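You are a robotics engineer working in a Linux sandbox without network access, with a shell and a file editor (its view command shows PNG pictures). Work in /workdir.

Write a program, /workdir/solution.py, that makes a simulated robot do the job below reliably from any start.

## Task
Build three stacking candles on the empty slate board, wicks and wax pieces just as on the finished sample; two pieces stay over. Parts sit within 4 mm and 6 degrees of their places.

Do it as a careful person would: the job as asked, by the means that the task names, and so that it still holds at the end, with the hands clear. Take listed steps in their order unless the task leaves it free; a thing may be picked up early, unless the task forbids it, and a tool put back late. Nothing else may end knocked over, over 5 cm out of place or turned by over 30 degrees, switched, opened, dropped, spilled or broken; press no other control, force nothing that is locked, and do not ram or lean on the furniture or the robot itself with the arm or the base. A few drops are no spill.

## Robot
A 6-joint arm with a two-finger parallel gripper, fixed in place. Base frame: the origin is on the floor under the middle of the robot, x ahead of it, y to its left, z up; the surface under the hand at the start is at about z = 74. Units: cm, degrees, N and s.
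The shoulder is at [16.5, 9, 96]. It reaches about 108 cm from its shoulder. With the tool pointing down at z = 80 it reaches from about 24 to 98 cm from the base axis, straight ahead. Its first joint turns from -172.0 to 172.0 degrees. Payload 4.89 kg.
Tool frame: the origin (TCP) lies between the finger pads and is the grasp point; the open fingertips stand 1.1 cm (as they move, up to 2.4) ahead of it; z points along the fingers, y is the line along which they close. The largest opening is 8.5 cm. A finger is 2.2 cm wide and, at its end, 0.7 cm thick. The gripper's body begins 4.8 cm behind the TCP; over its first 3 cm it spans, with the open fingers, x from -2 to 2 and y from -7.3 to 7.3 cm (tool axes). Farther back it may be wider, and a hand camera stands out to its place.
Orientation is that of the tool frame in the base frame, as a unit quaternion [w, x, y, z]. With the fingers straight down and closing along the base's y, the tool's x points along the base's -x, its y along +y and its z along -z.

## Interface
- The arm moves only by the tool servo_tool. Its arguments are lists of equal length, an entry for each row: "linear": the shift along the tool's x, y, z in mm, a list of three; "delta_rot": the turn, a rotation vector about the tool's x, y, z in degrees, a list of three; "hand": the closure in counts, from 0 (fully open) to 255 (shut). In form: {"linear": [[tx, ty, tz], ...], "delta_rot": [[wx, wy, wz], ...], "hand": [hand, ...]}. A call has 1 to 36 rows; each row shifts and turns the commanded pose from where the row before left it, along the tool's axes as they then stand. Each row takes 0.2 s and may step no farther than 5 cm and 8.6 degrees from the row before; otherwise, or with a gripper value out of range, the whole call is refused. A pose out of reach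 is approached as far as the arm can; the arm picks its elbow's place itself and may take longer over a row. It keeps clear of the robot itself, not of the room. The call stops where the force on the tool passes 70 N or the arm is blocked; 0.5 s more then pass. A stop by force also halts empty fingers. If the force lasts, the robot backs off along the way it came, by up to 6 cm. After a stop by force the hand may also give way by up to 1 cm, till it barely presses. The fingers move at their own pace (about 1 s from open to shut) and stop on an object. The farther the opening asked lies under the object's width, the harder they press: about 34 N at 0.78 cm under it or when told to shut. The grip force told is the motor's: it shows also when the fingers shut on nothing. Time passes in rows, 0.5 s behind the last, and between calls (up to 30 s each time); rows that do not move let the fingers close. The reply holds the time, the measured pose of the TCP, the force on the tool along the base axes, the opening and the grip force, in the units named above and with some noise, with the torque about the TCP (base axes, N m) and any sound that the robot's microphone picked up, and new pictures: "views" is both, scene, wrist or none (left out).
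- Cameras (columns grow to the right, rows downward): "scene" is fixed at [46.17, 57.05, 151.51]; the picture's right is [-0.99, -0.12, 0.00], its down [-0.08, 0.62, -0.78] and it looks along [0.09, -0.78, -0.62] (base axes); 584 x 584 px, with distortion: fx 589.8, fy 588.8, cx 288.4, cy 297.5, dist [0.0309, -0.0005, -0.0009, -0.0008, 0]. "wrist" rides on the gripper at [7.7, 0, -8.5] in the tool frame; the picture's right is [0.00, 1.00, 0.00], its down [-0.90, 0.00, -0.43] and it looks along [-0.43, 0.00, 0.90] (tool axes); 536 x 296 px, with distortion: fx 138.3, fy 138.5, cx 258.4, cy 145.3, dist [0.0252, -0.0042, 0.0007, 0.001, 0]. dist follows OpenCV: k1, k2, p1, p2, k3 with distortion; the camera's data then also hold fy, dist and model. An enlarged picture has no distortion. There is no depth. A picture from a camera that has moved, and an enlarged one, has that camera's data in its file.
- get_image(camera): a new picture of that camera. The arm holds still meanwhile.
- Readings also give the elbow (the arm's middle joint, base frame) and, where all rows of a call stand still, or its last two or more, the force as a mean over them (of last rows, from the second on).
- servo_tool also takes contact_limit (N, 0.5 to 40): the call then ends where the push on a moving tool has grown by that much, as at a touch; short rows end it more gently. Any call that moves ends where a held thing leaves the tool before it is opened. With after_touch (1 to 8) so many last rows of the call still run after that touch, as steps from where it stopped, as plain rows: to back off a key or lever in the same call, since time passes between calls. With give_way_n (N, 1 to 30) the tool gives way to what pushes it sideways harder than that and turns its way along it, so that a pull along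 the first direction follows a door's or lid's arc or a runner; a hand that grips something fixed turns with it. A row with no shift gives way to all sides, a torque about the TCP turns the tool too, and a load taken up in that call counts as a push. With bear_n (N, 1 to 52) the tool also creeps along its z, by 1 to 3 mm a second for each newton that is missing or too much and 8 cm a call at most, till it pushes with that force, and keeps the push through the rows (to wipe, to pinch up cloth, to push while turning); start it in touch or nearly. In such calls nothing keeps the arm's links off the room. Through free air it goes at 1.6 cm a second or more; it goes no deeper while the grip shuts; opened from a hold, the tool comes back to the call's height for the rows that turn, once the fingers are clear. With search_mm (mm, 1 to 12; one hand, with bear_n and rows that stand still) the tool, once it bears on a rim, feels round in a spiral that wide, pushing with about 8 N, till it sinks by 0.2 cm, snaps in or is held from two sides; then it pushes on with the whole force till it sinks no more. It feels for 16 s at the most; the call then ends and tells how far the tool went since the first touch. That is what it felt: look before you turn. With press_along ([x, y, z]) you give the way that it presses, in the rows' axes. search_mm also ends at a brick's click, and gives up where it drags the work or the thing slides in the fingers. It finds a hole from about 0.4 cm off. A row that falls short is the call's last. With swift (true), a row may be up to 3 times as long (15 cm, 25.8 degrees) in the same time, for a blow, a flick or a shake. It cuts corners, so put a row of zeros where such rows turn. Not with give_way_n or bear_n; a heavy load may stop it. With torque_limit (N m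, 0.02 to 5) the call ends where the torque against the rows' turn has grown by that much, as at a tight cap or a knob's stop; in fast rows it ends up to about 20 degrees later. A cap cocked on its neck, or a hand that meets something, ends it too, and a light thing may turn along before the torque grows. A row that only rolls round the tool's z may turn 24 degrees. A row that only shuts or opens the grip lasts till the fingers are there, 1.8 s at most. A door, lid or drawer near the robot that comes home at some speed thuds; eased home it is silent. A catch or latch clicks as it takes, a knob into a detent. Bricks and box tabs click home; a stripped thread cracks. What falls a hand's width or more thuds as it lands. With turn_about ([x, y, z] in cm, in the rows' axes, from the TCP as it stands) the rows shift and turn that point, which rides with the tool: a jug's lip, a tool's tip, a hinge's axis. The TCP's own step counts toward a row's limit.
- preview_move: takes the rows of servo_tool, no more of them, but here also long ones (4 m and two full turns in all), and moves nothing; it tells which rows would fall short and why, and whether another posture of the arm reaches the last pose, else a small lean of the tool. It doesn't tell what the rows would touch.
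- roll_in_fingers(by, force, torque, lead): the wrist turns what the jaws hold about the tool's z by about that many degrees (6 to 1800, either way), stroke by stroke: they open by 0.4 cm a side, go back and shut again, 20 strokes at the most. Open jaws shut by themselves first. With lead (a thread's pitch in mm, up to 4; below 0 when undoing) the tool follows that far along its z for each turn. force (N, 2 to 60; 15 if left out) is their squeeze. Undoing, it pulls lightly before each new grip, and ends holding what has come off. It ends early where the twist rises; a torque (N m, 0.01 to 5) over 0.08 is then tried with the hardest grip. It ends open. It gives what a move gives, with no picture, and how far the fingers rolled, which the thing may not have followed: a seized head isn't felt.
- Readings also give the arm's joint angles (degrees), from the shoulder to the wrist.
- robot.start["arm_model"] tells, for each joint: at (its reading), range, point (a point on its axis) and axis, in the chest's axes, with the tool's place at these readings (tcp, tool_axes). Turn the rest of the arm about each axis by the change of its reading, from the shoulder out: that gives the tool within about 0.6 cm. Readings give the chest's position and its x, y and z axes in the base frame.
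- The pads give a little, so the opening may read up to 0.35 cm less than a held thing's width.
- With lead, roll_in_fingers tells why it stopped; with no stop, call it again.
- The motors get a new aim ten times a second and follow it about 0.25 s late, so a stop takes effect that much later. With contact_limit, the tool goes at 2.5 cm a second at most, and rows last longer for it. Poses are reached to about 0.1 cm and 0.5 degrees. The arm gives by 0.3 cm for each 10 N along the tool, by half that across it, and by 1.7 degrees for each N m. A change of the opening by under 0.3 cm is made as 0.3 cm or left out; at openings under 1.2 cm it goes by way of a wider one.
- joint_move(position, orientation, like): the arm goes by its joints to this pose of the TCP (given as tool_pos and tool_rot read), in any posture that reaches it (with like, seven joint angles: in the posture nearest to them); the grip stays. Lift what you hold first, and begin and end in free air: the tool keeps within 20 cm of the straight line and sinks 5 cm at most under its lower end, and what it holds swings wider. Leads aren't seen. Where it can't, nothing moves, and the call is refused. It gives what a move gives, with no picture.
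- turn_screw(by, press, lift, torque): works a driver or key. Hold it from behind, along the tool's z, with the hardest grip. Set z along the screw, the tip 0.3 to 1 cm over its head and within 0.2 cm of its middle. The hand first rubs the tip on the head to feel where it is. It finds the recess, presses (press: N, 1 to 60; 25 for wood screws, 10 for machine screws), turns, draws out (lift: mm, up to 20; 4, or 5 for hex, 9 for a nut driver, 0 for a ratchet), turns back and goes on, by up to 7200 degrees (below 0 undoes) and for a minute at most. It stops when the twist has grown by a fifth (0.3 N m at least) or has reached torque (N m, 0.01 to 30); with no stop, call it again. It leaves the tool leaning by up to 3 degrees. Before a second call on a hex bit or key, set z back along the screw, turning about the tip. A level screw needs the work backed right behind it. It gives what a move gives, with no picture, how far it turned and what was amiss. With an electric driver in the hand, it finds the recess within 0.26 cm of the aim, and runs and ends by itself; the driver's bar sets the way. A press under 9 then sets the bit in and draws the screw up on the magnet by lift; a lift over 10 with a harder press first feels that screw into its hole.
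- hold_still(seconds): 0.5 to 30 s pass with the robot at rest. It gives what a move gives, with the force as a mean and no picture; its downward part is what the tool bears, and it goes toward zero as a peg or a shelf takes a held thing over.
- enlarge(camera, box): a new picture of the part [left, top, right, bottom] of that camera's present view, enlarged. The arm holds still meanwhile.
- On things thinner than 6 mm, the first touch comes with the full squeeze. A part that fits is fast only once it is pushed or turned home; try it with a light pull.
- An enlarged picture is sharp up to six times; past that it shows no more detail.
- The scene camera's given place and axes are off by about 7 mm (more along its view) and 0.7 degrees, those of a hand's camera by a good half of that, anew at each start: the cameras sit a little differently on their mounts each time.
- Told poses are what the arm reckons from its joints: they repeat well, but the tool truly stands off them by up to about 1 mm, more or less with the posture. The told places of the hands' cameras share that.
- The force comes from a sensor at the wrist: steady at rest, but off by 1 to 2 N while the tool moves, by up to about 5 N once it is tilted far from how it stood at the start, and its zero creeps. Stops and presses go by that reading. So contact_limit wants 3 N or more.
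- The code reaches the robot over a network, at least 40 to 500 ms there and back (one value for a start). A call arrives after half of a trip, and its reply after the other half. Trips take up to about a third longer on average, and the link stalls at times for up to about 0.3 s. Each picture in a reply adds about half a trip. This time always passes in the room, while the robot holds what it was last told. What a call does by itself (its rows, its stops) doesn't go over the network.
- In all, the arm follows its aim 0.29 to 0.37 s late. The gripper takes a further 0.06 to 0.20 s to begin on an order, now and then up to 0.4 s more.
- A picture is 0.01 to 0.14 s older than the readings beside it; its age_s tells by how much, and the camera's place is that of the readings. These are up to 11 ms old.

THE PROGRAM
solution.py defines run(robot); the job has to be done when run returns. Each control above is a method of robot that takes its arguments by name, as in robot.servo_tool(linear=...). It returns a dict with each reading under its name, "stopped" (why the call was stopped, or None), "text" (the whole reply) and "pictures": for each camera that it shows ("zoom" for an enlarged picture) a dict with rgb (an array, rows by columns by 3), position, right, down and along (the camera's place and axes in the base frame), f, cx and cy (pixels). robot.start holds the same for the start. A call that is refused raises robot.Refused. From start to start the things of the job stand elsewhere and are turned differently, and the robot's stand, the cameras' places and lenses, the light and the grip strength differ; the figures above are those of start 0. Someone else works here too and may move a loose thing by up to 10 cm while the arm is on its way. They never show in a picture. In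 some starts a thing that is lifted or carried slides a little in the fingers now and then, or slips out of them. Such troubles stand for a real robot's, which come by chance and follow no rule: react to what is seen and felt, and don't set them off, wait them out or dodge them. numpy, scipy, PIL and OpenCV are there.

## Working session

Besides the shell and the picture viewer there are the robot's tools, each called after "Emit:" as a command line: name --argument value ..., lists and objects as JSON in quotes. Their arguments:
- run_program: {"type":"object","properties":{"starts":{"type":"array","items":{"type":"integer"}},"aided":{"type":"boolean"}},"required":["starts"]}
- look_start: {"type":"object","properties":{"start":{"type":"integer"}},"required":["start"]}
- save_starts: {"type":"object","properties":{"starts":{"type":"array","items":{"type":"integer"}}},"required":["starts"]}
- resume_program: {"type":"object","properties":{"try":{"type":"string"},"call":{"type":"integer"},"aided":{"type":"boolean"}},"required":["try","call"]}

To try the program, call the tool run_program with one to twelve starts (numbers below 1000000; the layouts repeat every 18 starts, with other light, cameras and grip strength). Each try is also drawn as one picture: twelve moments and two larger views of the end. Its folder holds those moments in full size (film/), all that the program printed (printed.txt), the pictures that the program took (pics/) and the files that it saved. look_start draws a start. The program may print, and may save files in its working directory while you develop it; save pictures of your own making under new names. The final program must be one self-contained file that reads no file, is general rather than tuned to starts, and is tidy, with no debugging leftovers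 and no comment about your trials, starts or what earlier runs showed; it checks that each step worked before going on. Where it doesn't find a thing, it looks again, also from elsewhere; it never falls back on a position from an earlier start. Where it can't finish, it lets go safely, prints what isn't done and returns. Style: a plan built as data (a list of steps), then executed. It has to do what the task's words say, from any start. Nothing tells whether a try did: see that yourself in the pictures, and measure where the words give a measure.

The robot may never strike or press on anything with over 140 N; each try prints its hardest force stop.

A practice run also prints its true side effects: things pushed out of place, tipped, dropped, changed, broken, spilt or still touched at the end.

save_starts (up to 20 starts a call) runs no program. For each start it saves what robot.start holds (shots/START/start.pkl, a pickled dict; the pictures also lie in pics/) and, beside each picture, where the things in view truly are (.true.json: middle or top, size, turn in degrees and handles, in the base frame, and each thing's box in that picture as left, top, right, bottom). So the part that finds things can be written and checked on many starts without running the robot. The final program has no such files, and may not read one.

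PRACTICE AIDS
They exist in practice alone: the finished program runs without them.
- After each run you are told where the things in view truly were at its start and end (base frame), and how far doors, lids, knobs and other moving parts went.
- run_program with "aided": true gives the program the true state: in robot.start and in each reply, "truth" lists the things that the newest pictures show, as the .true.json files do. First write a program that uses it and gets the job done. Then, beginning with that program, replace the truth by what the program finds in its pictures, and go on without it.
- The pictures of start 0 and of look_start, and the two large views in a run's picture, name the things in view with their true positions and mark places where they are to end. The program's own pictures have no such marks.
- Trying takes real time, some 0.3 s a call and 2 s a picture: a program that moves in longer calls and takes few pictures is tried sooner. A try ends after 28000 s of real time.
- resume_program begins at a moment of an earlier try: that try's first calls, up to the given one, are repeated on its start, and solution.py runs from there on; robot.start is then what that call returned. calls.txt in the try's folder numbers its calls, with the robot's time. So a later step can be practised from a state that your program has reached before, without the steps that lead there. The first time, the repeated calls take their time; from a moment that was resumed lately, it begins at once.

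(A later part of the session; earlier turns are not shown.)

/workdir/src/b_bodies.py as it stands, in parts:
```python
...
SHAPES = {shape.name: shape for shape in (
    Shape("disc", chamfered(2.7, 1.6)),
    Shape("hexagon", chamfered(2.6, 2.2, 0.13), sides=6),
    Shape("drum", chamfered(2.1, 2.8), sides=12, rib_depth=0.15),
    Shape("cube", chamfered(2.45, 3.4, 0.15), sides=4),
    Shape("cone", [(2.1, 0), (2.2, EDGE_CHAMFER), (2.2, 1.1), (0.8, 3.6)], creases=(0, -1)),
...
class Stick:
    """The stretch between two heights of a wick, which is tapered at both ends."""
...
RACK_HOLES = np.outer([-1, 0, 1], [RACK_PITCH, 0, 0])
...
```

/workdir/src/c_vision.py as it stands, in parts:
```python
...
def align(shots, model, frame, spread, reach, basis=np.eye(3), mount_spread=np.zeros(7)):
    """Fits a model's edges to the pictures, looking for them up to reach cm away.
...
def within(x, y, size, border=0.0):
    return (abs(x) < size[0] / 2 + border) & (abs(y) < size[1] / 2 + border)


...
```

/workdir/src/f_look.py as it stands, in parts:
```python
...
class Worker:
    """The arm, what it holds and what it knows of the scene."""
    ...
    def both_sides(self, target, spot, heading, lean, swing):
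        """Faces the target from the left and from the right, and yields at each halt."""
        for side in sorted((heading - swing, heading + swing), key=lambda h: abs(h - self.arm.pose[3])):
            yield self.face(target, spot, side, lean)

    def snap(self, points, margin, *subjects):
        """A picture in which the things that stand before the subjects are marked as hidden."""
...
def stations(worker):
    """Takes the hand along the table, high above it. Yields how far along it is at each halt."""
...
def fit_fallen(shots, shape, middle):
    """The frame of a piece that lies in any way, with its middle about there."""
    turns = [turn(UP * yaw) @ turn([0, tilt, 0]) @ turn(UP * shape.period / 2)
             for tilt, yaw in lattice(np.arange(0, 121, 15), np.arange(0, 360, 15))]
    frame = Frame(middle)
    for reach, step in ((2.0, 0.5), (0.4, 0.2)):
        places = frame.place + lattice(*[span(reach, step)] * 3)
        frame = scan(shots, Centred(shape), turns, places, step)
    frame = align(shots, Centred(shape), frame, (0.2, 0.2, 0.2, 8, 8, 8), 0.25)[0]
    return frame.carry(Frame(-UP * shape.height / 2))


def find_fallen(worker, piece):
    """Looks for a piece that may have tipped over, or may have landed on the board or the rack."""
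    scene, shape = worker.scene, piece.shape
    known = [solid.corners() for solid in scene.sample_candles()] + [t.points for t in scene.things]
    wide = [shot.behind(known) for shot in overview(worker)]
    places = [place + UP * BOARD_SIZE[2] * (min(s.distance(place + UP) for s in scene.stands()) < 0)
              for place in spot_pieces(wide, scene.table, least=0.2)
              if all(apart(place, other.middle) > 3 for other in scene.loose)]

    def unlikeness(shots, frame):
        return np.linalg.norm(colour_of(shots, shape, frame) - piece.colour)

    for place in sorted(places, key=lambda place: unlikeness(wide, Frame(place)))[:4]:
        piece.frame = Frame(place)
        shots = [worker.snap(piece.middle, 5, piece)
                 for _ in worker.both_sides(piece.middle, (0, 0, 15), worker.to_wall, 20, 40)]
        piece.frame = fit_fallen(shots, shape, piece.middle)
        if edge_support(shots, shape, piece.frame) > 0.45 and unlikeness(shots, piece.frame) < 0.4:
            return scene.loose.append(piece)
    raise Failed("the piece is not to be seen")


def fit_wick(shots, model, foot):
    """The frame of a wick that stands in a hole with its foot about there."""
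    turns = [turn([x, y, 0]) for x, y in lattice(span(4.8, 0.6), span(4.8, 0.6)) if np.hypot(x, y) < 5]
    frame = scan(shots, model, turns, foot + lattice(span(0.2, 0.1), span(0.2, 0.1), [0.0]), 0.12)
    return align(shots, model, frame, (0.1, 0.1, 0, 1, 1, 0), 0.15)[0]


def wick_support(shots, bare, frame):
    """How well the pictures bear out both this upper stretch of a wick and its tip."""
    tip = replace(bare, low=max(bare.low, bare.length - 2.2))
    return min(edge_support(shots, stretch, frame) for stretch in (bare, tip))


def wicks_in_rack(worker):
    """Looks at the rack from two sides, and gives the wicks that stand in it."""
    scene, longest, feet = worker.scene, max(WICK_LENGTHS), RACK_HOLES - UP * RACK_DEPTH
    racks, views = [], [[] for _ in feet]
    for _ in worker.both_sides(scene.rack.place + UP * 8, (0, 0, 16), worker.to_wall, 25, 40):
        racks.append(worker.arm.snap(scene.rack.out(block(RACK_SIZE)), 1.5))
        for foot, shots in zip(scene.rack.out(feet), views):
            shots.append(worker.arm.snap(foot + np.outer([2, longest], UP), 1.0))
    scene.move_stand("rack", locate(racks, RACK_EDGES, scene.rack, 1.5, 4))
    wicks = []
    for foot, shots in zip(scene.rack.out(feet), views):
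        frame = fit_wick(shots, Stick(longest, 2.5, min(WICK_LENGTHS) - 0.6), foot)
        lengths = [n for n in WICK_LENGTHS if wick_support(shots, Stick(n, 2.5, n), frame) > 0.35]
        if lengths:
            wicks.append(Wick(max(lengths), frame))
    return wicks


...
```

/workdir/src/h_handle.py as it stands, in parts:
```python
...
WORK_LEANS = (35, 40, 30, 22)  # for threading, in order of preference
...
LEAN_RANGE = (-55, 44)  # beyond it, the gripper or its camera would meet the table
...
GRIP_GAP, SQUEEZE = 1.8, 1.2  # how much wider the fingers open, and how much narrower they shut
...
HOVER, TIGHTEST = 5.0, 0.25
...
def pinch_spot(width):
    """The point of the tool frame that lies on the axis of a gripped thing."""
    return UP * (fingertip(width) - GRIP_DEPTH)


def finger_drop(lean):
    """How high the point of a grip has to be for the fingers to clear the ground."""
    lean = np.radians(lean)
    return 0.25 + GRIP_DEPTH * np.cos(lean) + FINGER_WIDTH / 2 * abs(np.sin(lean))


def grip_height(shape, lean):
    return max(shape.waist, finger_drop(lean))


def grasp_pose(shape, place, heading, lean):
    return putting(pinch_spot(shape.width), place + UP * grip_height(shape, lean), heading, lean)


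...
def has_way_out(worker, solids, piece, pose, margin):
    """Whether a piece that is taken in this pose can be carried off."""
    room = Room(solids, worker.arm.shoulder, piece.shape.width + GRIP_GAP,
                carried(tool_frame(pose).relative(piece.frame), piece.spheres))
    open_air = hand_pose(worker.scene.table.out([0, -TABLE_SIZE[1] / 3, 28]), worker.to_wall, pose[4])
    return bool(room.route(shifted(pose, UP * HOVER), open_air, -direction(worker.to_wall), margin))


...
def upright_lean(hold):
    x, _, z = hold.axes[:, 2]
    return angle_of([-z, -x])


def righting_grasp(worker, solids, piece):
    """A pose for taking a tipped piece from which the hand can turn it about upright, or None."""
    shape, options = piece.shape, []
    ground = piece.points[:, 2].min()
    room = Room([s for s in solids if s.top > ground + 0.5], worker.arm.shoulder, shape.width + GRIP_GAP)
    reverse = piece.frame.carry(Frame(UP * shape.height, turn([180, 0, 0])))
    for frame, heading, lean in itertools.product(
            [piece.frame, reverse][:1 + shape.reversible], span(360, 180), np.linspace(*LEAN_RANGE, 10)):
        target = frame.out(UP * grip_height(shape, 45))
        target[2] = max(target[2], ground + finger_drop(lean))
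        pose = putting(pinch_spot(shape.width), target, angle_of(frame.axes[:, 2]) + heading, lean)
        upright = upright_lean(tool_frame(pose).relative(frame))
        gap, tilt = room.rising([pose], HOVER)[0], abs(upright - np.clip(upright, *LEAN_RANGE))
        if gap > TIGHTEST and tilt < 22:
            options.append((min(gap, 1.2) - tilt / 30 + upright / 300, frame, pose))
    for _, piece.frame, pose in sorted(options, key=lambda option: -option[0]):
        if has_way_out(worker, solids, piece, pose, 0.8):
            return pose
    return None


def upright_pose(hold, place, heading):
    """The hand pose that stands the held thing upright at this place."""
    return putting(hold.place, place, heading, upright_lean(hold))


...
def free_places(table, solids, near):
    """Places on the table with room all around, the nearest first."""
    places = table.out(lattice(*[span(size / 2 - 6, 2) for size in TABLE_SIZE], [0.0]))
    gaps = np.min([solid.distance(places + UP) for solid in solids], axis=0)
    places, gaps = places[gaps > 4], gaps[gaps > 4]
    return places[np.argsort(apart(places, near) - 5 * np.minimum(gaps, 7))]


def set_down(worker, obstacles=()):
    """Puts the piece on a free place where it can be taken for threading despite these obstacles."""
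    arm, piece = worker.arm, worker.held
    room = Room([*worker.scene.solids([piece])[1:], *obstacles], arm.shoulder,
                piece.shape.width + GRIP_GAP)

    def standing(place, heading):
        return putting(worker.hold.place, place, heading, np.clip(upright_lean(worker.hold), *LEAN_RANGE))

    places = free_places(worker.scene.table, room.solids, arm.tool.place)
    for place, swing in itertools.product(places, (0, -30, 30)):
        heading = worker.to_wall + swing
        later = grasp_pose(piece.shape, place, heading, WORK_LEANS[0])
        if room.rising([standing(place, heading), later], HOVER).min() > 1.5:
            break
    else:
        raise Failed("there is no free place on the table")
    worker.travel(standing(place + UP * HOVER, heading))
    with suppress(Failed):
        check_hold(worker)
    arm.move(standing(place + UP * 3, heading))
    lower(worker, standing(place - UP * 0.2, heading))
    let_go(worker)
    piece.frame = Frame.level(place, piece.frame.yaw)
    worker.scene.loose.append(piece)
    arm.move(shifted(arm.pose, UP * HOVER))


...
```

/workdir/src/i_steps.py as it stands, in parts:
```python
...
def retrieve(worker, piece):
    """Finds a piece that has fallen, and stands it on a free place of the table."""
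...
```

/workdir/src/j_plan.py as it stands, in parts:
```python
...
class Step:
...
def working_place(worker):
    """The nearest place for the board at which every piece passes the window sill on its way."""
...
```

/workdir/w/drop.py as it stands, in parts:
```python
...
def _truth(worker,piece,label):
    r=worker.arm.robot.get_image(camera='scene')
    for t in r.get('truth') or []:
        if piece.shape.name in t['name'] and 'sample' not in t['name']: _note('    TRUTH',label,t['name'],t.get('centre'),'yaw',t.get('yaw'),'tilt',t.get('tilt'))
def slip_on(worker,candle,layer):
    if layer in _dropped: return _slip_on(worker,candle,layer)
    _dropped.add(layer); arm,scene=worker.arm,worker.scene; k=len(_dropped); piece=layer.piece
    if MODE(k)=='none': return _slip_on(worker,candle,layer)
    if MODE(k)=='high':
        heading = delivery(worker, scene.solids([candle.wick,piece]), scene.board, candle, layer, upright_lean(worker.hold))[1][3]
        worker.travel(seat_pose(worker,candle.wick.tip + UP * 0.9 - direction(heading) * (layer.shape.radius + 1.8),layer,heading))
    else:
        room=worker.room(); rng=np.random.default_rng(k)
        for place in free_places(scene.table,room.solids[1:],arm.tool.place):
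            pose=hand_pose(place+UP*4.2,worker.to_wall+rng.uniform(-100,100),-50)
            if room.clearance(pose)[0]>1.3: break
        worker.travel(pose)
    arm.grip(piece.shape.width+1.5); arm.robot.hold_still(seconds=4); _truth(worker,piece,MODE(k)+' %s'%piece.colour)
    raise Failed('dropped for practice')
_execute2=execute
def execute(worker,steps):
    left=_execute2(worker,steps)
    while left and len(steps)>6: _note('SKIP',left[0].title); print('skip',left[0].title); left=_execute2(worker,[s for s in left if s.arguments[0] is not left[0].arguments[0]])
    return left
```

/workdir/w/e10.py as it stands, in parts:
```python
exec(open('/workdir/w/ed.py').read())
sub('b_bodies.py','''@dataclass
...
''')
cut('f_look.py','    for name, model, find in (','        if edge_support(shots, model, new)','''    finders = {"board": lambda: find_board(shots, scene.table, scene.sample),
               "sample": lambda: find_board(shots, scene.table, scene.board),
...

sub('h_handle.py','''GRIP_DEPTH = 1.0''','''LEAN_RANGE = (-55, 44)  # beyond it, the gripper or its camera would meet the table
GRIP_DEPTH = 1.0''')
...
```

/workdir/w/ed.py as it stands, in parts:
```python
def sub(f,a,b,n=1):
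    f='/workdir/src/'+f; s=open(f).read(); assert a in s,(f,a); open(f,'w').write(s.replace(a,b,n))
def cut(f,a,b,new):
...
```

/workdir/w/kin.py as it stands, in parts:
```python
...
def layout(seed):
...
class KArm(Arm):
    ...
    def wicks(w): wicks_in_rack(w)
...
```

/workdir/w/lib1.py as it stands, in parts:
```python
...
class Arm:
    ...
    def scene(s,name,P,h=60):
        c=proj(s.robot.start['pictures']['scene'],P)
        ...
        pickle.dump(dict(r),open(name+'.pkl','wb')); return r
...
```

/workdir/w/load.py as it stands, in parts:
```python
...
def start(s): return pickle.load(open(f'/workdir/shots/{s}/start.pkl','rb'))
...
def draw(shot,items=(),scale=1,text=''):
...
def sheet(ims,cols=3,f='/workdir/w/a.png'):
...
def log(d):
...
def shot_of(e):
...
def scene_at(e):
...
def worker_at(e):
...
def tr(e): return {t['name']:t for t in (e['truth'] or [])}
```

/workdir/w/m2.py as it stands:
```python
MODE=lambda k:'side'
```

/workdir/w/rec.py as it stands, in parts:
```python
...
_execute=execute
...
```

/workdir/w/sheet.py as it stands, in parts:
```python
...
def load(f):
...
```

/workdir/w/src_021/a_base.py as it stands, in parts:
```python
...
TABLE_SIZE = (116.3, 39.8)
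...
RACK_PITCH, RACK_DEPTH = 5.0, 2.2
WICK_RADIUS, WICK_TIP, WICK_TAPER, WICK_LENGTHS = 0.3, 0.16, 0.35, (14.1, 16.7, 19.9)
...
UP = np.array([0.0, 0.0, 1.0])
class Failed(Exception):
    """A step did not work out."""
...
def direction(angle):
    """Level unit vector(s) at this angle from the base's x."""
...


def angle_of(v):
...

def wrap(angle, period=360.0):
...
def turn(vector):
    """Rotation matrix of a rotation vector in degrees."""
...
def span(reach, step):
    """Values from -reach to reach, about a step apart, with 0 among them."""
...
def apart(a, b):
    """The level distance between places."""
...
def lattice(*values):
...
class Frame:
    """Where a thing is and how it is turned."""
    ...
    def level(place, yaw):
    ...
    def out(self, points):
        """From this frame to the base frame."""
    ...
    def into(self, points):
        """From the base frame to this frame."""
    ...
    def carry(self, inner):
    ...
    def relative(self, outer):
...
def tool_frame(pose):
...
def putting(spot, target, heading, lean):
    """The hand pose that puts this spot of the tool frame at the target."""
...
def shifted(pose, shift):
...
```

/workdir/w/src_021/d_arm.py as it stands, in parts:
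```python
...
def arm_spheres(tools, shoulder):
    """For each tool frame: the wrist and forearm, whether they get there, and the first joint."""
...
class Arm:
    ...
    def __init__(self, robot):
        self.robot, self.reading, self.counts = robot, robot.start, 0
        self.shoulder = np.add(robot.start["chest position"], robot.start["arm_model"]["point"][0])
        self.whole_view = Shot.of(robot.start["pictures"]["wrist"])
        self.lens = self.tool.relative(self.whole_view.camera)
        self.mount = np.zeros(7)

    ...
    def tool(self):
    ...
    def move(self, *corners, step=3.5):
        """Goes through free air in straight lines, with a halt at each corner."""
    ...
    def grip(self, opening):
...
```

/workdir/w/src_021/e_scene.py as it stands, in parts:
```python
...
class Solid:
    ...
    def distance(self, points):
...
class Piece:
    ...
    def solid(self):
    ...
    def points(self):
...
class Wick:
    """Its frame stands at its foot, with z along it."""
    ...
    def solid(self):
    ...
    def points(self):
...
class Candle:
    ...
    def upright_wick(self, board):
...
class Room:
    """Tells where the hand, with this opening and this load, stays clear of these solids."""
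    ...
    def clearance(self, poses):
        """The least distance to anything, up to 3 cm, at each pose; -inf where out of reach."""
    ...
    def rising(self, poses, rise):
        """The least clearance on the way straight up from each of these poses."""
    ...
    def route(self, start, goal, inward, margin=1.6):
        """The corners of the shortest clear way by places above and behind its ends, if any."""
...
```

View /workdir/w/a.png

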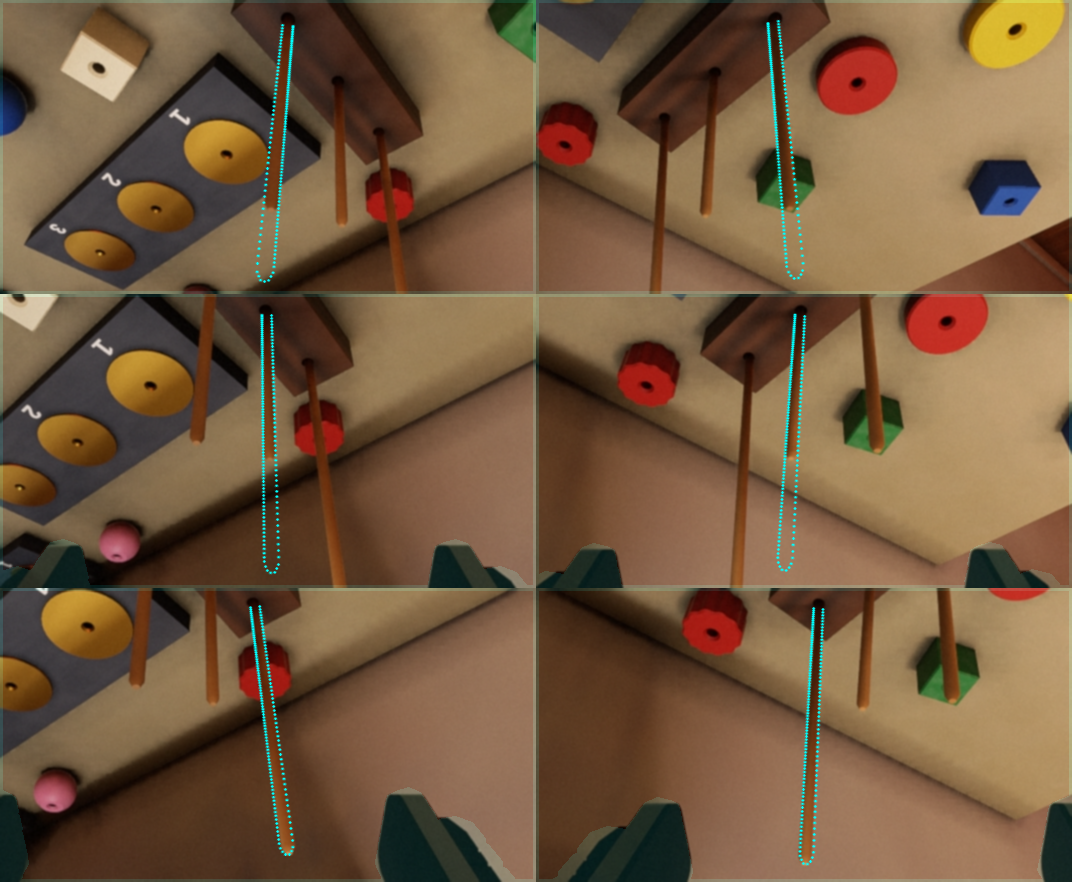

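```bash
cd /workdir; cat > w/t25.py <<'E'
exec(open('/workdir/w/load.py').read())
f=open('/workdir/runs/026_start1/log.pkl','rb'); L={}
while True:
    try: e=pickle.load(f)
    except EOFError: break
    if e['n'] in (472,473,516,517,533,534,309,422,423,424): L[e['n']]=e
pickle.dump(L,open('/workdir/w/L26.pkl','wb'))
ims=[]
for n in (472,473,516,517,533,534):
    e=L[n]; sc=scene_at(e); p=min(sc.loose,key=lambda p:apart(p.middle,e['target'])); ims.append(draw(shot_of(e),[(p.shape,p.frame)],text=str(n)))
    print(n,p.shape.name,p.frame.place,[(k,t['centre'],t.get('tilt')) for k,t in tr(e).items() if apart(np.array(t['centre']),p.middle)<7])
sheet(ims,2)
E
python w/t25.py; sed -n 372,381p runs/026_start1/notes.txt | cut -c1-150;  sed -n 426,446p runs/026_start1/notes.txt | cut -c1-150
```

```text
472 drum [ 46.81 -52.66  74.  ] [('green wax cube', [41.9, -52.8, 75.7], 90), ('purple ribbed wax drum', [46.8, -52.7, 75.4], 0)]
473 drum [ 46.81 -52.66  74.  ] [('green wax cube', [41.9, -52.8, 75.7], 90), ('purple ribbed wax drum', [46.8, -52.7, 75.4], 0)]
516 disc [ 46.78 -52.72  74.  ] [('green wax cube', [41.6, -52.8, 75.7], 90), ('yellow wax disc', [46.1, -53.0, 74.8], 180)]
517 disc [ 46.78 -52.72  74.  ] [('green wax cube', [41.6, -52.8, 75.7], 90), ('yellow wax disc', [46.1, -53.0, 74.8], 180)]
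533 disc [ 46.1  -52.95  74.  ] [('green wax cube', [41.6, -52.8, 75.7], 90), ('yellow wax disc', [46.1, -53.0, 74.8], 180)]
534 disc [ 46.1  -52.95  74.  ] [('green wax cube', [41.6, -52.8, 75.7], 90), ('yellow wax disc', [46.1, -53.0, 74.8], 180)]
    lower set_down pic 456 short 0.22
    align inspect pic 471 Lines [-0.08 -0.07  0.  ] rot [ 0.  0. -0.]
    edge_support inspect pic 471 Lines 0.59
    align inspect pic 471 Stick [-0.   -0.01  0.05] rot [-0.  0.  0.]
    wick_support inspect pic 471 0.80
    locate take_piece pic 472 drum [-0.01 -0.01  0.  ] rot [0.  0.  0.4]
    edge_support take_piece pic 472 drum 0.63
    align take_piece pic 473 drum [ 0.01 -0.01 -0.01] rot [ 0.   0.  -0.1]
    edge_support take_piece pic 473 drum 0.30
  FAILED the piece is not where it was ['thread', 'take_piece']
    align inspect pic 515 Stick [ 0. -0. -0.] rot [-0. -0. -0.]
    wick_support inspect pic 515 0.75
    locate take_piece pic 516 disc [-0.81 -0.25  0.  ] rot [0. 0. 0.]
    edge_support take_piece pic 516 disc 0.51
    align take_piece pic 517 disc [ 0.04 -0.01 -0.02] rot [0. 0. 0.]
    edge_support take_piece pic 517 disc 0.20
  FAILED the piece is not where it was ['thread', 'take_piece']
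  FAILED the piece is not where it was ['act', 'thread', 'take_piece']
  FAILED the piece is not where it was ['act', 'act', 'thread', 'take_piece']
#1263 t=2700 put the disc, piece 2, on candle 3 (attempt 2)
#1263 t=2700 put the disc, piece 2, on candle 3 (attempt 2)
#1263 t=2700 put the disc, piece 2, on candle 3 (attempt 2)
    align inspect pic 532 Lines [-0.08 -0.11  0.  ] rot [ 0.   0.  -0.1]
    edge_support inspect pic 532 Lines 0.58
    align inspect pic 532 Stick [ 0.    0.   -0.01] rot [0. 0. 0.]
    wick_support inspect pic 532 0.61
    locate take_piece pic 533 disc [-0.13 -0.04  0.  ] rot [0. 0. 0.]
    edge_support take_piece pic 533 disc 0.44
    align take_piece pic 534 disc [ 0.06 -0.01 -0.04] rot [0. 0. 0.]
    edge_support take_piece pic 534 disc 0.06
  FAILED the piece is not where it was ['thread', 'take_piece']
```

View /workdir/w/a.png

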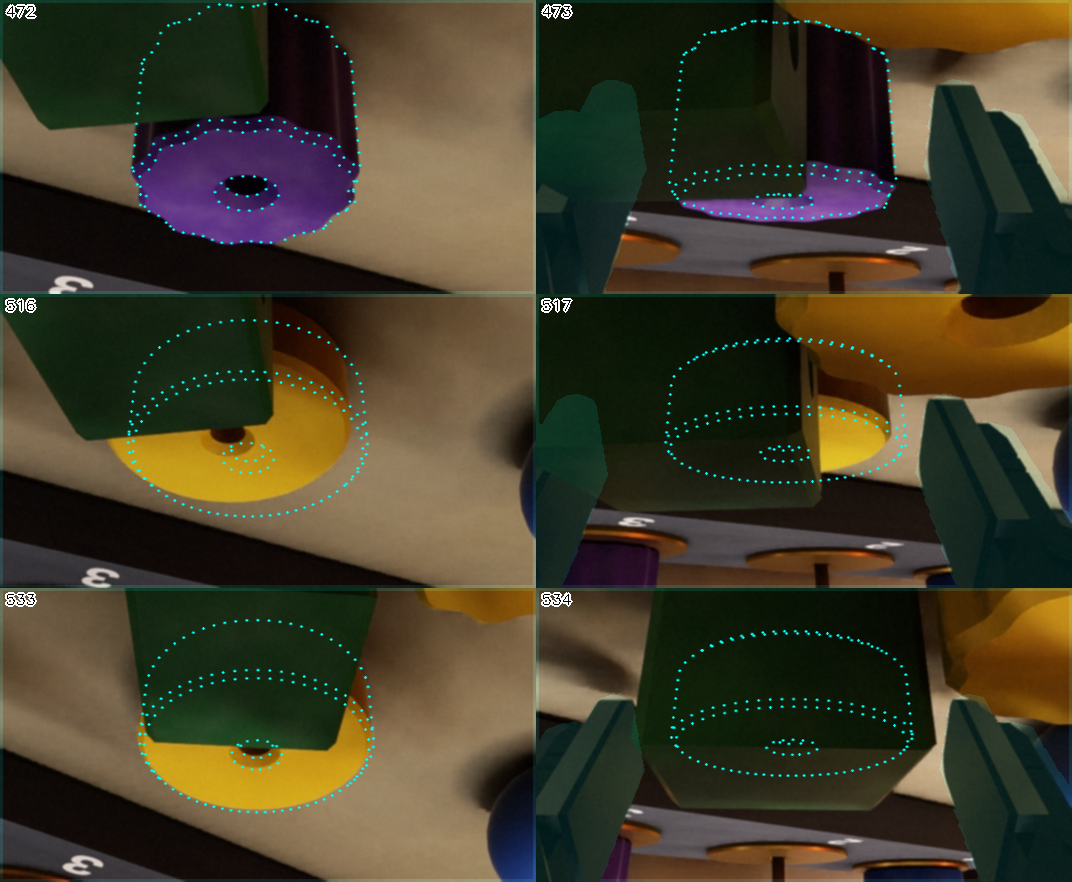

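```bash
cd /workdir; cat > w/t26.py <<'E'
exec(open('/workdir/w/load.py').read())
L=pickle.load(open('/workdir/w/L26.pkl','rb'))
e=L[309]; w=worker_at(e); sc=w.scene
print(start(1)['arm_model']['range'])
shape=SHAPES['cone']; ax=turn(UP*-29.5)@turn([0,119,0]); p=Piece(shape,None,Frame(np.array([56.7,-39.85,75.54])-ax[:,2]*1.8,ax))
solids=sc.solids()
room = Room([s for s in solids if s.top > 74.5], w.arm.shoulder, shape.width + GRIP_GAP)
for heading in (-29.5,150.5,-209.5):
  for lean in (-55,-44,-33,22,33,44):
    target = p.frame.out(UP * grip_height(shape, 45)); target[2]=max(target[2],74+finger_drop(lean))
    pose=putting(pinch_spot(shape.width),target,heading,lean)
    a=arm_spheres([tool_frame(pose)],w.arm.shoulder)
    print(heading,lean,'%.0f'%upright_lean(tool_frame(pose).relative(p.frame)),room.rising([pose],5),a[1:], [(round(float(replace(room,solids=[s]).rising([pose],5)[0]),1),s.frame.place.round()) for s in room.solids if -9<replace(room,solids=[s]).rising([pose],5)[0]<0.5])
print()
for y in (-14,-6,5):
  for swing in (0,30,60,90,-30,-60,-90,120,-120,150,-150):
    pose=putting(pinch_spot(3.46),sc.table.out([0,y,1.74]),w.to_wall+swing,-55); a=arm_spheres([tool_frame(pose)],w.arm.shoulder)
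    print(y,swing,Room(sc.room()[1:],w.arm.shoulder,5.3).rising([pose],5),a[1:],end=' | ')
  print()
E
python w/t26.py
```

```text
[[-170.0, 170.0], [-95.0, 112.0], [0.0, 0.0], [2.0, 164.0], [-66.0, 273.0], [-170.0, 170.0], [-175.0, 175.0]]
-29.5 -55 64 [-3.5] (array([ True]), array([-45.08])) [(-2.1, array([ 74., -68.,  98.])), (-2.0, array([ 67., -48.,  75.])), (-2.0, array([ 60., -55.,  75.])), (0.3, array([ 65., -34.,  74.])), (-1.1, array([ 67., -48.,  76.])), (-2.1, array([ 67., -48.,  78.])), (-3.5, array([ 67., -48.,  81.]))]
-29.5 -44 75 [-2.24] (array([ True]), array([-45.68])) [(-0.0, array([ 74., -68.,  98.])), (-2.2, array([ 67., -48.,  75.])), (-1.3, array([ 67., -48.,  78.])), (-1.6, array([ 67., -48.,  81.]))]
-29.5 -33 86 [-0.4] (array([ True]), array([-46.47])) [(-0.1, array([ 67., -48.,  75.])), (0.4, array([ 67., -48.,  78.])), (-0.4, array([ 67., -48.,  81.]))]
-29.5 22 141 [0.09] (array([ True]), array([-53.67])) [(0.1, array([ 55., -35.,  74.]))]
-29.5 33 152 [-0.33] (array([ True]), array([-55.72])) [(0.5, array([ 51., -45.,  74.])), (-0.3, array([ 55., -35.,  74.]))]
-29.5 44 163 [-0.76] (array([ True]), array([-57.84])) [(-0.0, array([ 51., -45.,  74.])), (-0.8, array([ 55., -35.,  74.]))]
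150.5 -55 -174 [-inf] (array([ True]), array([-59.88])) []
150.5 -44 -163 [-inf] (array([ True]), array([-57.84])) []
150.5 -33 -152 [-inf] (array([ True]), array([-55.72])) []
150.5 22 -97 [-inf] (array([ True]), array([-47.46])) []
150.5 33 -86 [-inf] (array([ True]), array([-46.47])) []
150.5 44 -75 [-inf] (array([ True]), array([-45.68])) []
-209.5 -55 -174 [-1.28] (array([ True]), array([-59.88])) [(-0.6, array([ 51., -45.,  74.])), (-1.3, array([ 55., -35.,  74.]))]
-209.5 -44 -163 [-0.76] (array([ True]), array([-57.84])) [(-0.0, array([ 51., -45.,  74.])), (-0.8, array([ 55., -35.,  74.]))]
-209.5 -33 -152 [-0.33] (array([ True]), array([-55.72])) [(0.5, array([ 51., -45.,  74.])), (-0.3, array([ 55., -35.,  74.]))]
-209.5 22 -97 [-inf] (array([ True]), array([-47.46])) []
-209.5 33 -86 [-inf] (array([ True]), array([-46.47])) []
-209.5 44 -75 [-inf] (array([ True]), array([-45.68])) []

-14 0 [-1.31] (array([ True]), array([-54.53])) | -14 30 [1.23] (array([ True]), array([-47.37])) | -14 60 [3.] (array([ True]), array([-41.59])) | -14 90 [3.] (array([ True]), array([-38.52])) | -14 -30 [1.23] (array([ True]), array([-62.2])) | -14 -60 [3.] (array([ True]), array([-69.57])) | -14 -90 [3.] (array([ True]), array([-75.65])) | -14 120 [3.] (array([ True]), array([-40.25])) | -14 -120 [3.] (array([ True]), array([-78.78])) | -14 150 [3.] (array([ True]), array([-49.35])) | -14 -150 [3.] (array([ True]), array([-75.97])) | 
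-6 0 [-inf] (array([False]), array([-53.69])) | -6 30 [-inf] (array([False]), array([-47.15])) | -6 60 [0.89] (array([ True]), array([-41.93])) | -6 90 [3.] (array([ True]), array([-39.24])) | -6 -30 [-inf] (array([False]), array([-60.65])) | -6 -60 [0.89] (array([ True]), array([-67.22])) | -6 -90 [3.] (array([ True]), array([-72.39])) | -6 120 [3.] (array([ True]), array([-40.87])) | -6 -120 [3.] (array([ True]), array([-74.56])) | -6 150 [3.] (array([ True]), array([-48.67])) | -6 -150 [3.] (array([ True]), array([-71.33])) | 
5 0 [-inf] (array([False]), array([-52.74])) | 5 30 [-inf] (array([False]), array([-46.91])) | 5 60 [-inf] (array([False]), array([-42.29])) | 5 90 [0.36] (array([ True]), array([-40.])) | 5 -30 [-inf] (array([False]), array([-58.92])) | 5 -60 [-inf] (array([False]), array([-64.63])) | 5 -90 [0.36] (array([ True]), array([-68.86])) | 5 120 [3.] (array([ True]), array([-41.5])) | 5 -120 [3.] (array([ True]), array([-70.19])) | 5 150 [3.] (array([ True]), array([-48.02])) | 5 -150 [3.] (array([ True]), array([-66.81])) | 
```

```bash
cd /workdir; cat > w/e11.py <<'E'
exec(open('/workdir/w/ed.py').read())
cut('h_handle.py','def righting_grasp(','def upright_pose(','''def righting_grasp(worker, solids, piece):
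    """The pose, if any, for taking a tipped piece from which the hand turns it most nearly upright."""
    shape, ground, options = piece.shape, piece.points[:, 2].min(), []
    room = Room([solid for solid in solids if solid.top > ground + 0.5], worker.arm.shoulder,
                shape.width + GRIP_GAP)
    reverse = piece.frame.carry(Frame(UP * shape.height, turn([180, 0, 0])))
    for frame, swing, lean in itertools.product(
            [piece.frame, reverse][:1 + shape.reversible], span(360, 180), np.linspace(*LEAN_RANGE, 10)):
        target = frame.out(UP * grip_height(shape, 45))
        target[2] = max(target[2], ground + finger_drop(lean))
        pose = putting(pinch_spot(shape.width), target, angle_of(frame.axes[:, 2]) + swing, lean)
        upright = upright_lean(tool_frame(pose).relative(frame))
        gap, tilt = room.rising([pose], HOVER)[0], abs(upright - np.clip(upright, *LEAN_RANGE))
        if gap > TIGHTEST:
            options.append((min(gap, 1.2) - tilt / 25, frame, pose))
    for _, frame, pose in sorted(options, key=lambda option: -option[0]):
        if has_way_out(worker, solids, piece, pose, 0.8):
            piece.frame = frame
            return pose
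    return None


''')
sub('h_handle.py','''    def standing(place, heading):
        return putting(worker.hold.place, place, heading, np.clip(upright_lean(worker.hold), *LEAN_RANGE))

    places = free_places(worker.scene.table, room.solids, arm.tool.place)
    for place, swing in itertools.product(places, (0, -30, 30)):
''','''    def standing(place, heading):
        lean = np.clip(upright_lean(worker.hold), *LEAN_RANGE)
        return putting(worker.hold.place, place, heading, lean)

    places = free_places(worker.scene.table, room.solids, arm.tool.place)
    swings = (0, -30, 30) if -20 < upright_lean(worker.hold) < 65 else (-90, 90)
    for place, swing in itertools.product(places, swings):
''')
sub('f_look.py','''    for reach, step in ((2.0, 0.5), (0.4, 0.2)):
        places = frame.place + lattice(*[span(reach, step)] * 3)
''','''    for reach, rise, step in ((3.5, 1.5, 0.5), (0.4, 0.4, 0.2)):
        places = frame.place + lattice(span(reach, step), span(reach, step), span(rise, step))
''')
sub('f_look.py','worker.snap(piece.middle, 5, piece)','worker.snap(piece.middle, 6, piece)')
E
python w/e11.py; cat > w/t27.py <<'E'
exec(open('/workdir/w/load.py').read())
longest=max(WICK_LENGTHS); R=[]
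for d in sorted(glob.glob('/workdir/runs/02[156]*/log.pkl')):
    if '4002' in d: continue
    f=open(d,'rb'); es=[]
    while len(es)<9:
        e=pickle.load(f)
        if 'wicks_in_rack' in e['by'] or len(es)==8: es.append(e)
    S=[shot_of(e) for e in es[:8]]; sc=scene_at(es[8]); out=[]
    for k,foot in enumerate(sc.rack.out(RACK_HOLES-UP*RACK_DEPTH)):
        shots=[S[1+k],S[5+k]]
        frame = fit_wick(shots, Stick(longest, 2.5, min(WICK_LENGTHS) - 0.6), foot)
        a=[wick_support(shots,Stick(n,2.5,n),frame) for n in WICK_LENGTHS]
        b=[wick_support(shots,Stick(n,2.5,n),align(shots,Stick(n,2.5,n),frame,(0.1,0.1,0,0.5,0.5,0),0.15)[0]) for n in WICK_LENGTHS]
        out.append((a,b))
    out=np.array(out); t=[max(i for i in range(3) if o[1][i]>0.4) for o in out]
    print(d[14:-8],t,'old true %.2f false %.2f'%(min(o[0][i] for o,i in zip(out,t)),max(max(o[0][i+1:],default=0) for o,i in zip(out,t))),'new true %.2f false %.2f'%(min(o[1][i] for o,i in zip(out,t)),max(max(o[1][i+1:],default=0) for o,i in zip(out,t))))
E
python w/t27.py
```

```text
021_start3006 [1, 0, 2] old true 0.62 false 0.16 new true 0.64 false 0.16
021_start3007 [1, 0, 2] old true 0.81 false 0.19 new true 0.82 false 0.19
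021_start3009 [1, 0, 2] old true 0.61 false 0.22 new true 0.74 false 0.21
021_start3010 [1, 0, 2] old true 0.61 false 0.14 new true 0.64 false 0.14
021_start3011 [1, 0, 2] old true 0.81 false 0.19 new true 0.81 false 0.19
021_start3012 [1, 0, 2] old true 0.77 false 0.21 new true 0.77 false 0.22
021_start3013 [1, 0, 2] old true 0.76 false 0.19 new true 0.77 false 0.19
021_start3014 [1, 0, 2] old true 0.74 false 0.16 new true 0.76 false 0.15
025_start4000 [1, 0, 2] old true 0.73 false 0.12 new true 0.77 false 0.12
025_start4001 [1, 0, 2] old true 0.76 false 0.19 new true 0.81 false 0.19
025_start4003 [1, 0, 2] old true 0.80 false 0.19 new true 0.79 false 0.19
025_start4004 [1, 0, 2] old true 0.76 false 0.20 new true 0.77 false 0.19
025_start4005 [1, 0, 2] old true 0.67 false 0.04 new true 0.67 false 0.04
025_start4006 [1, 0, 2] old true 0.58 false 0.19 new true 0.81 false 0.19
025_start4007 [1, 0, 2] old true 0.71 false 0.18 new true 0.70 false 0.18
025_start4008 [1, 0, 2] old true 0.76 false 0.17 new true 0.83 false 0.16
025_start4009 [1, 0, 2] old true 0.70 false 0.14 new true 0.78 false 0.14
026_start1 [1, 0, 2] old true 0.31 false 0.14 new true 0.66 false 0.15
```

```bash
cd /workdir; python - <<'E'
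exec(open('/workdir/w/ed.py').read())
cut('f_look.py','        frame = fit_wick(shots, Stick(longest','    return wicks','''        rough = fit_wick(shots, Stick(longest, 2.5, min(WICK_LENGTHS) - 0.6), foot)
        for length in sorted(WICK_LENGTHS, reverse=True):
            bare = Stick(length, 2.5, length)
            frame = align(shots, bare, rough, (0.1, 0.1, 0, 0.5, 0.5, 0), 0.15)[0]
            if wick_support(shots, bare, frame) > 0.4:
                wicks.append(Wick(length, frame))
                break
''')
s=open('/workdir/w/drop.py').read()
s=s.replace("arm.robot.hold_still(seconds=4);","arm.robot.hold_still(seconds=4); arm.move(shifted(arm.pose,UP*4*(MODE(k)=='side'))); arm.grip(piece.shape.width-SQUEEZE);")
s=s.replace("if piece.shape.name in t['name'] and 'sample' not in t['name']:","if piece.shape.name in t['name'] and apart(np.array(t['centre']),arm.tool.place)<25:")
s=s.replace("left=_execute2(worker,[s for","left=_execute(worker,[s for")
open('/workdir/w/drop.py','w').write(s)
E
echo "MODE=lambda k:'side' if k in (2,3,4,6,9,13,14) else 'none'" > w/m2.py; w/build.sh w/rec.py w/drop.py w/m2.py
```

```text
2241 solution.py
```

Emit:
run_program --starts '[2]' --aided true

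```text
start 2: the program crashed; ended at 701 s after 406 calls; force stops 0; side effects: none; picture: runs/027_start2/film.png
truly, at the start (base frame, cm): slate candle board middle [51.0, -43.8, 75.2], turned -136.0 degrees; short wooden wick middle [64.7, -30.0, 81.9], turned -141.0 degrees; blue wax disc middle [33.3, -57.6, 74.8], turned -19.0 degrees; cream wax cube middle [47.8, -20.0, 75.7], turned -60.0 degrees; red ribbed wax drum middle [55.2, -55.4, 75.4], turned -77.0 degrees; yellow wax cone middle [20.4, -53.1, 75.8], turned 73.0 degrees; long wooden wick middle [68.0, -33.4, 84.7], turned -141.0 degrees; green wax cube middle [73.9, -15.0, 75.7], turned -35.0 degrees; cream wax ball middle [17.6, -68.2, 75.9], turned -135.0 degrees; yellow ribbed wax drum middle [37.8, -41.5, 75.4], turned -34.0 degrees; blue wax cube middle [77.2, -29.8, 75.7], turned -70.0 degrees; pink wax ball middle [44.0, -27.5, 75.9], turned -149.0 degrees; medium wooden wick middle [61.6, -26.1, 83.2], turned -141.0 degrees; purple ribbed wax drum middle [27.6, -40.6, 75.4], turned 116.0 degrees; yellow wax disc middle [71.2, -0.4, 74.8], turned 133.0 degrees; green wax ball middle [56.2, -13.4, 75.9], turned -134.0 degrees
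truly, at the end (base frame, cm): slate candle board middle [51.0, -43.8, 75.2], turned -136.0 degrees; short wooden wick middle [57.9, -37.2, 82.0], turned -144.0 degrees; blue wax disc middle [57.8, -37.3, 77.2], turned -21.0 degrees; cream wax cube middle [57.9, -37.2, 79.7], turned -1.0 degrees; red ribbed wax drum middle [58.0, -37.3, 82.8], turned -136.0 degrees; yellow wax cone middle [77.1, 2.9, 75.6], turned 125.0 degrees; long wooden wick middle [51.0, -43.8, 84.8], turned -143.0 degrees; green wax cube middle [73.9, -15.0, 75.7], turned -35.0 degrees; cream wax ball middle [17.6, -68.2, 75.9], turned -135.0 degrees; yellow ribbed wax drum middle [37.8, -41.5, 75.4], turned -34.0 degrees; blue wax cube middle [77.2, -29.8, 75.7], turned -70.0 degrees; pink wax ball middle [44.0, -27.5, 75.9], turned -149.0 degrees; medium wooden wick middle [44.4, -50.8, 83.2], turned -143.0 degrees; purple ribbed wax drum middle [27.6, -40.6, 75.4], turned 116.0 degrees; yellow wax disc middle [71.2, -0.4, 74.8], turned 133.0 degrees; green wax ball middle [56.2, -13.4, 75.9], turned -134.0 degrees
Trouble with 'put the cube, piece 2, on candle 1': there is no clear way for the hand.
Trouble with 'put the drum, piece 3, on candle 1': there is no clear way for the hand.
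Traceback (most recent call last):
  File "solution.py", line 2136, in run
    left = execute(worker, SURVEY) or execute(worker, plan_job(worker))
                                      ~~~~~~~^^^^^^^^^^^^^^^^^^^^^^^^^^
  File "solution.py", line 2236, in execute
    left=_execute2(worker,steps)
  File "solution.py", line 2204, in execute
    return _execute(worker,[tag(s) for s in steps])
  File "solution.py", line 2114, in execute
    step.action(worker, *step.arguments)
    ~~~~~~~~~~~^^^^^^^^^^^^^^^^^^^^^^^^^
  File "solution.py", line 2201, in act
    try: step.action(w,*a)
         ~~~~~~~~~~~^^^^^^
  File "solution.py", line 2007, in thread
    slip_on(worker, candle, layer)
    ~~~~~~~^^^^^^^^^^^^^^^^^^^^^^^
  File "solution.py", line 2232, in slip_on
    arm.grip(piece.shape.width+1.5); arm.robot.hold_still(seconds=4); arm.move(shifted(arm.pose,UP*4*(MODE(k)=='side'))); arm.grip(piece.shape.width-SQUEEZE); _truth(worker,piece,MODE(k)+' %s'%piece.colour)
                                                                                                                                                               ~~~~~~^^^^^^^^^^^^^^^^^^^^^^^^^^^^^^^^^^^^^^^^^
  File "solution.py", line 2218, in _truth
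    if piece.shape.name in t['name'] and apart(np.array(t['centre']),arm.tool.place)<25: _note('    TRUTH',label,t['name'],t.get('centre'),'yaw',t.get('yaw'),'tilt',t.get('tilt'))
                                                                     ^^^
NameError: name 'arm' is not defined. Did you mean: 'Arm'?
```

```bash
cd /workdir; cat > w/show.sh <<'E'
grep -e "^#.*attempt" -e TRUTH -e "fit_fallen find" -e righting -e FAILED -e "edge_support find_fallen" -e "close_on retr" -e "lower set_down" -e "STOP stopped" -e SKIP runs/$1/notes.txt | grep -v -e "check_foot" -e "'lower'" | cut -c1-170 | sed 's/ from \[[^]]*\]//; s/ hue.*//; s/ pic [0-9]*//'
E
bash w/show.sh 027_start2 | head -100
```

```text
    lower set_down short 0.29
  FAILED there is no clear way for the hand ['thread', 'slip_on', 'travel']
    lower set_down short 0.22
#282 t=478 put the cube, piece 2, on candle 1 (attempt 1)
  FAILED there is no clear way for the hand ['thread', 'slip_on', 'travel']
    lower set_down short 0.33
#353 t=602 put the drum, piece 3, on candle 1 (attempt 1)
```

```bash
cd /workdir; sed -i 's/apart(np.array(t\[.centre.\]),arm.tool.place)/apart(np.array(t["centre"]),worker.arm.tool.place)/' w/drop.py; cat > w/kin2.py <<'E'
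import sys; A=sys.argv[1:]; sys.argv=sys.argv[:1]
exec(open('/workdir/w/kin.py').read())
def rest(shape,place,yaw):
    tilt={'cone':119,'ball':75}.get(shape.name,90); ax=turn(UP*yaw)@turn([0,tilt,0])@turn(UP*shape.period/2)
    f=Frame(np.array([*place[:2],0.])-ax[:,2]*shape.height/2,ax); f.place[2]+=74-f.out(shape.rings.reshape(-1,3))[:,2].min(); return f
TRUE={}
def find_fallen(w,p):
    list(stations(w)); p.frame=TRUE['f']; list(w.both_sides(p.middle,(0,0,15),w.to_wall,20,40)); w.scene.loose.append(p)
_lg=let_go
def let_go(w):
    p=w.held; _lg(w); TRUE['tilt']=p.frame.tilt; ok=p.frame.tilt<{'ball':22}.get(p.shape.name,35)
    TRUE['f']=Frame.level([*p.frame.place[:2],74],0) if ok else rest(p.shape,p.middle,angle_of(p.frame.axes[:,2])); TRUE['log'].append('%.0f'%p.frame.tilt)
def find_pieces(w):
    list(stations(w))
    if TRUE['f'].tilt<1 and TRUE['p'] not in w.scene.loose: TRUE['p'].frame=TRUE['f']; w.scene.loose.append(TRUE['p'])
    elif TRUE['p'] in w.scene.loose: w.scene.loose.remove(TRUE['p'])
def one(seed):
    r=np.random.default_rng(seed); sc,sh,pose=layout(seed%18); w=Worker.__new__(Worker); w.scene=sc; w.attempt=0; w.held=w.hold=None; w.arm=KArm(w,sh,pose); w.arm.check=True
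    sc.board=working_place(w)
    for c in sc.candles: c.wick.frame=c.upright_wick(sc.board).frame
    layers=[l for c in sc.candles for l in c.layers]
    k=r.choice([i for i,l in enumerate(layers) if l.shape.name not in ('disc','hexagon')])
    for l in layers[:k]: l.placed=True; sc.loose.remove(l.piece); l.piece.frame=sc.board.carry(l.seat)
    p=layers[k].piece; sc.loose.remove(p); t=r.random(); mid=p.frame.place*t+(1-t)*sc.board.out(layers[k].seat.place)
    while True:
        place=np.array([*(mid[:2]+r.normal(0,6,2)),74])
        if within(*sc.table.into(place)[:2],TABLE_SIZE,-3) and all(s.distance(place+UP)>2.8 for s in sc.solids()[1:]): break
    TRUE.update(f=rest(p.shape,place,r.uniform(-180,180)),p=p,log=[]); f0=TRUE['f']
    out=io.StringIO()
    with contextlib.redirect_stdout(out):
        left=execute(w,[Step('x',lambda w: p in sc.loose or retrieve(w,p))])
    msg=[m[18:42] for m in out.getvalue().strip().split('\n') if m]
    print(seed,'FAIL' if left else 'ok',p.shape.name,sc.table.into(place)[:2].round(),'%.0f'%wrap(angle_of(f0.axes[:,2])-w.to_wall),TRUE['log'],len(msg),set(msg) or '',w.arm.worst if w.arm.worst[0]<0 else '',flush=True)
for s in eval(A[0]): one(s)
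E
(python w/kin2.py "range(0,20)" > w/o1.txt 2>&1 & python w/kin2.py "range(20,40)" > w/o2.txt 2>&1; wait); cat w/o1.txt w/o2.txt | cut -c1-200
```

```text
0 ok ball [-3. -9.] 79 ['9'] 0  
1 ok drum [ 14. -10.] -23 ['0'] 0  
2 FAIL ball [-4. -8.] -36 [] 6 {'the fingers cannot get a'} 
3 ok drum [ 3. -9.] -28 ['13'] 0  
4 ok ball [-13. -11.] 20 ['6'] 0  
5 ok ball [-26.  15.] 12 ['17'] 0  
6 ok ball [ 25. -10.] 108 ['0'] 0  
7 ok cone [28. -8.] -27 ['53', '20'] 1 {'the fallen piece does no'} (-0.49, '', ['retrieve', 'set_down', 'lower', 'feel'])
8 FAIL ball [-7. 12.] -167 [] 6 {'the fingers cannot get a'} 
9 ok ball [13. -6.] 123 ['0'] 0  
10 FAIL drum [16. 10.] -85 [] 6 {'the fingers cannot get a'} 
11 ok drum [-26.   6.] 104 ['2'] 0  
12 ok cube [-50.  -0.] -9 ['0'] 0  
13 ok ball [-37.  -1.] -107 ['0'] 0  
14 FAIL drum [3. 8.] 96 [] 6 {'the fingers cannot get a'} 
15 ok cone [ 6. -9.] 71 ['53', '31'] 1 {'the fallen piece does no'} (-0.49, '', ['retrieve', 'set_down', 'lower', 'feel'])
16 ok drum [-7. -2.] 89 ['24'] 0  
17 ok drum [21.  2.] -58 ['2'] 0  
18 FAIL ball [-19.  15.] -146 [] 6 {'the fingers cannot get a'} 
19 ok cube [-43.  -0.] -23 ['0'] 0  
20 FAIL ball [ 0. -7.] 115 [] 6 {'the fingers cannot get a'} 
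21 FAIL cube [-20. -12.] -64 [] 6 {'the fingers cannot get a'} 
22 ok drum [18. -4.] 30 ['0'] 0  
23 FAIL cube [-21.  12.] 123 [] 6 {'the fingers cannot get a'} 
24 ok ball [22. -4.] 68 ['9'] 0  
25 FAIL drum [-4. 11.] -124 [] 6 {'the fingers cannot get a'} 
26 FAIL ball [ 3. -5.] 63 [] 6 {'the fingers cannot get a'} 
27 ok cube [-4. -7.] -29 ['24'] 0  
28 ok ball [-11. -15.] -117 ['0'] 0  
29 FAIL cone [14.  0.] -125 [] 6 {'the fingers cannot get a'} 
30 FAIL drum [-29.   3.] 48 [] 6 {'there is no free place o'} 
31 FAIL cube [-4.  9.] 78 [] 6 {'the fingers cannot get a'} 
32 ok ball [-12. -10.] 112 ['0'] 0  
33 ok ball [ -5. -16.] -27 ['0'] 0  
34 ok cube [-17.  -7.] -178 ['2'] 0  
35 FAIL drum [-22.  12.] 28 [] 6 {'there is no free place o'} 
36 ok ball [ 9. -7.] 16 ['9'] 0  
37 FAIL drum [-19.  14.] 120 [] 6 {'the fingers cannot get a'} 
38 ok cone [-9. -6.] 23 ['64', '31'] 1 {'the fallen piece does no'} (-0.78, '', ['retrieve', 'set_down', 'lower', 'feel'])
39 ok cone [23. -3.] 73 ['53', '75', '31'] 2 {'the fallen piece does no'} (-1.09, '', ['retrieve', 'set_down', 'lower', 'feel'])
```

```bash
cd /workdir; python - <<'E'
exec(open('/workdir/w/ed.py').read())
cut('h_handle.py','    swings = (0, -30, 30) if','            break\n    else:\n        raise Failed("there is no free place','''    swings = (0, -30, 30) if -20 < upright_lean(worker.hold) < 65 else (-90, 90, -135, 135)
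    for margin, place, swing in itertools.product((1.5, 0.5), places, swings):
        heading = worker.to_wall + swing
        later = grasp_pose(piece.shape, place, worker.to_wall + np.clip(swing, -30, 30), WORK_LEANS[0])
        if room.rising([standing(place, heading), later], HOVER).min() > margin:
''')
s=open('/workdir/w/drop.py').read()
s=s.replace("rng.uniform(-100,100),-50)","rng.choice([-1,1])*rng.uniform(70,130),-50)").replace("if room.clearance(pose)[0]>1.3: break","if room.rising([pose],6)[0]>1.3 and room.route(arm.pose,pose,-direction(worker.to_wall),0.7): break")
open('/workdir/w/drop.py','w').write(s)
E
python w/kin2.py "[30,35,7,15,39]" | cut -c1-150;  w/build.sh w/rec.py w/drop.py w/m2.py
```

```text
30 ok drum [-29.   3.] 48 ['2'] 0  
35 ok drum [-22.  12.] 28 ['2'] 0  
7 ok cone [28. -8.] -27 ['53', '20'] 1 {'the fallen piece does no'} (-0.49, '', ['retrieve', 'set_down', 'lower', 'feel'])
15 ok cone [ 6. -9.] 71 ['53', '31'] 1 {'the fallen piece does no'} (-0.49, '', ['retrieve', 'set_down', 'lower', 'feel'])
39 FAIL cone [23. -3.] 73 ['53', '75', '53', '75', '53', '75'] 6 {'the fallen piece does no'} (-1.09, '', ['retrieve', 'set_down', 'lower', 'feel'])
2241 solution.py
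```

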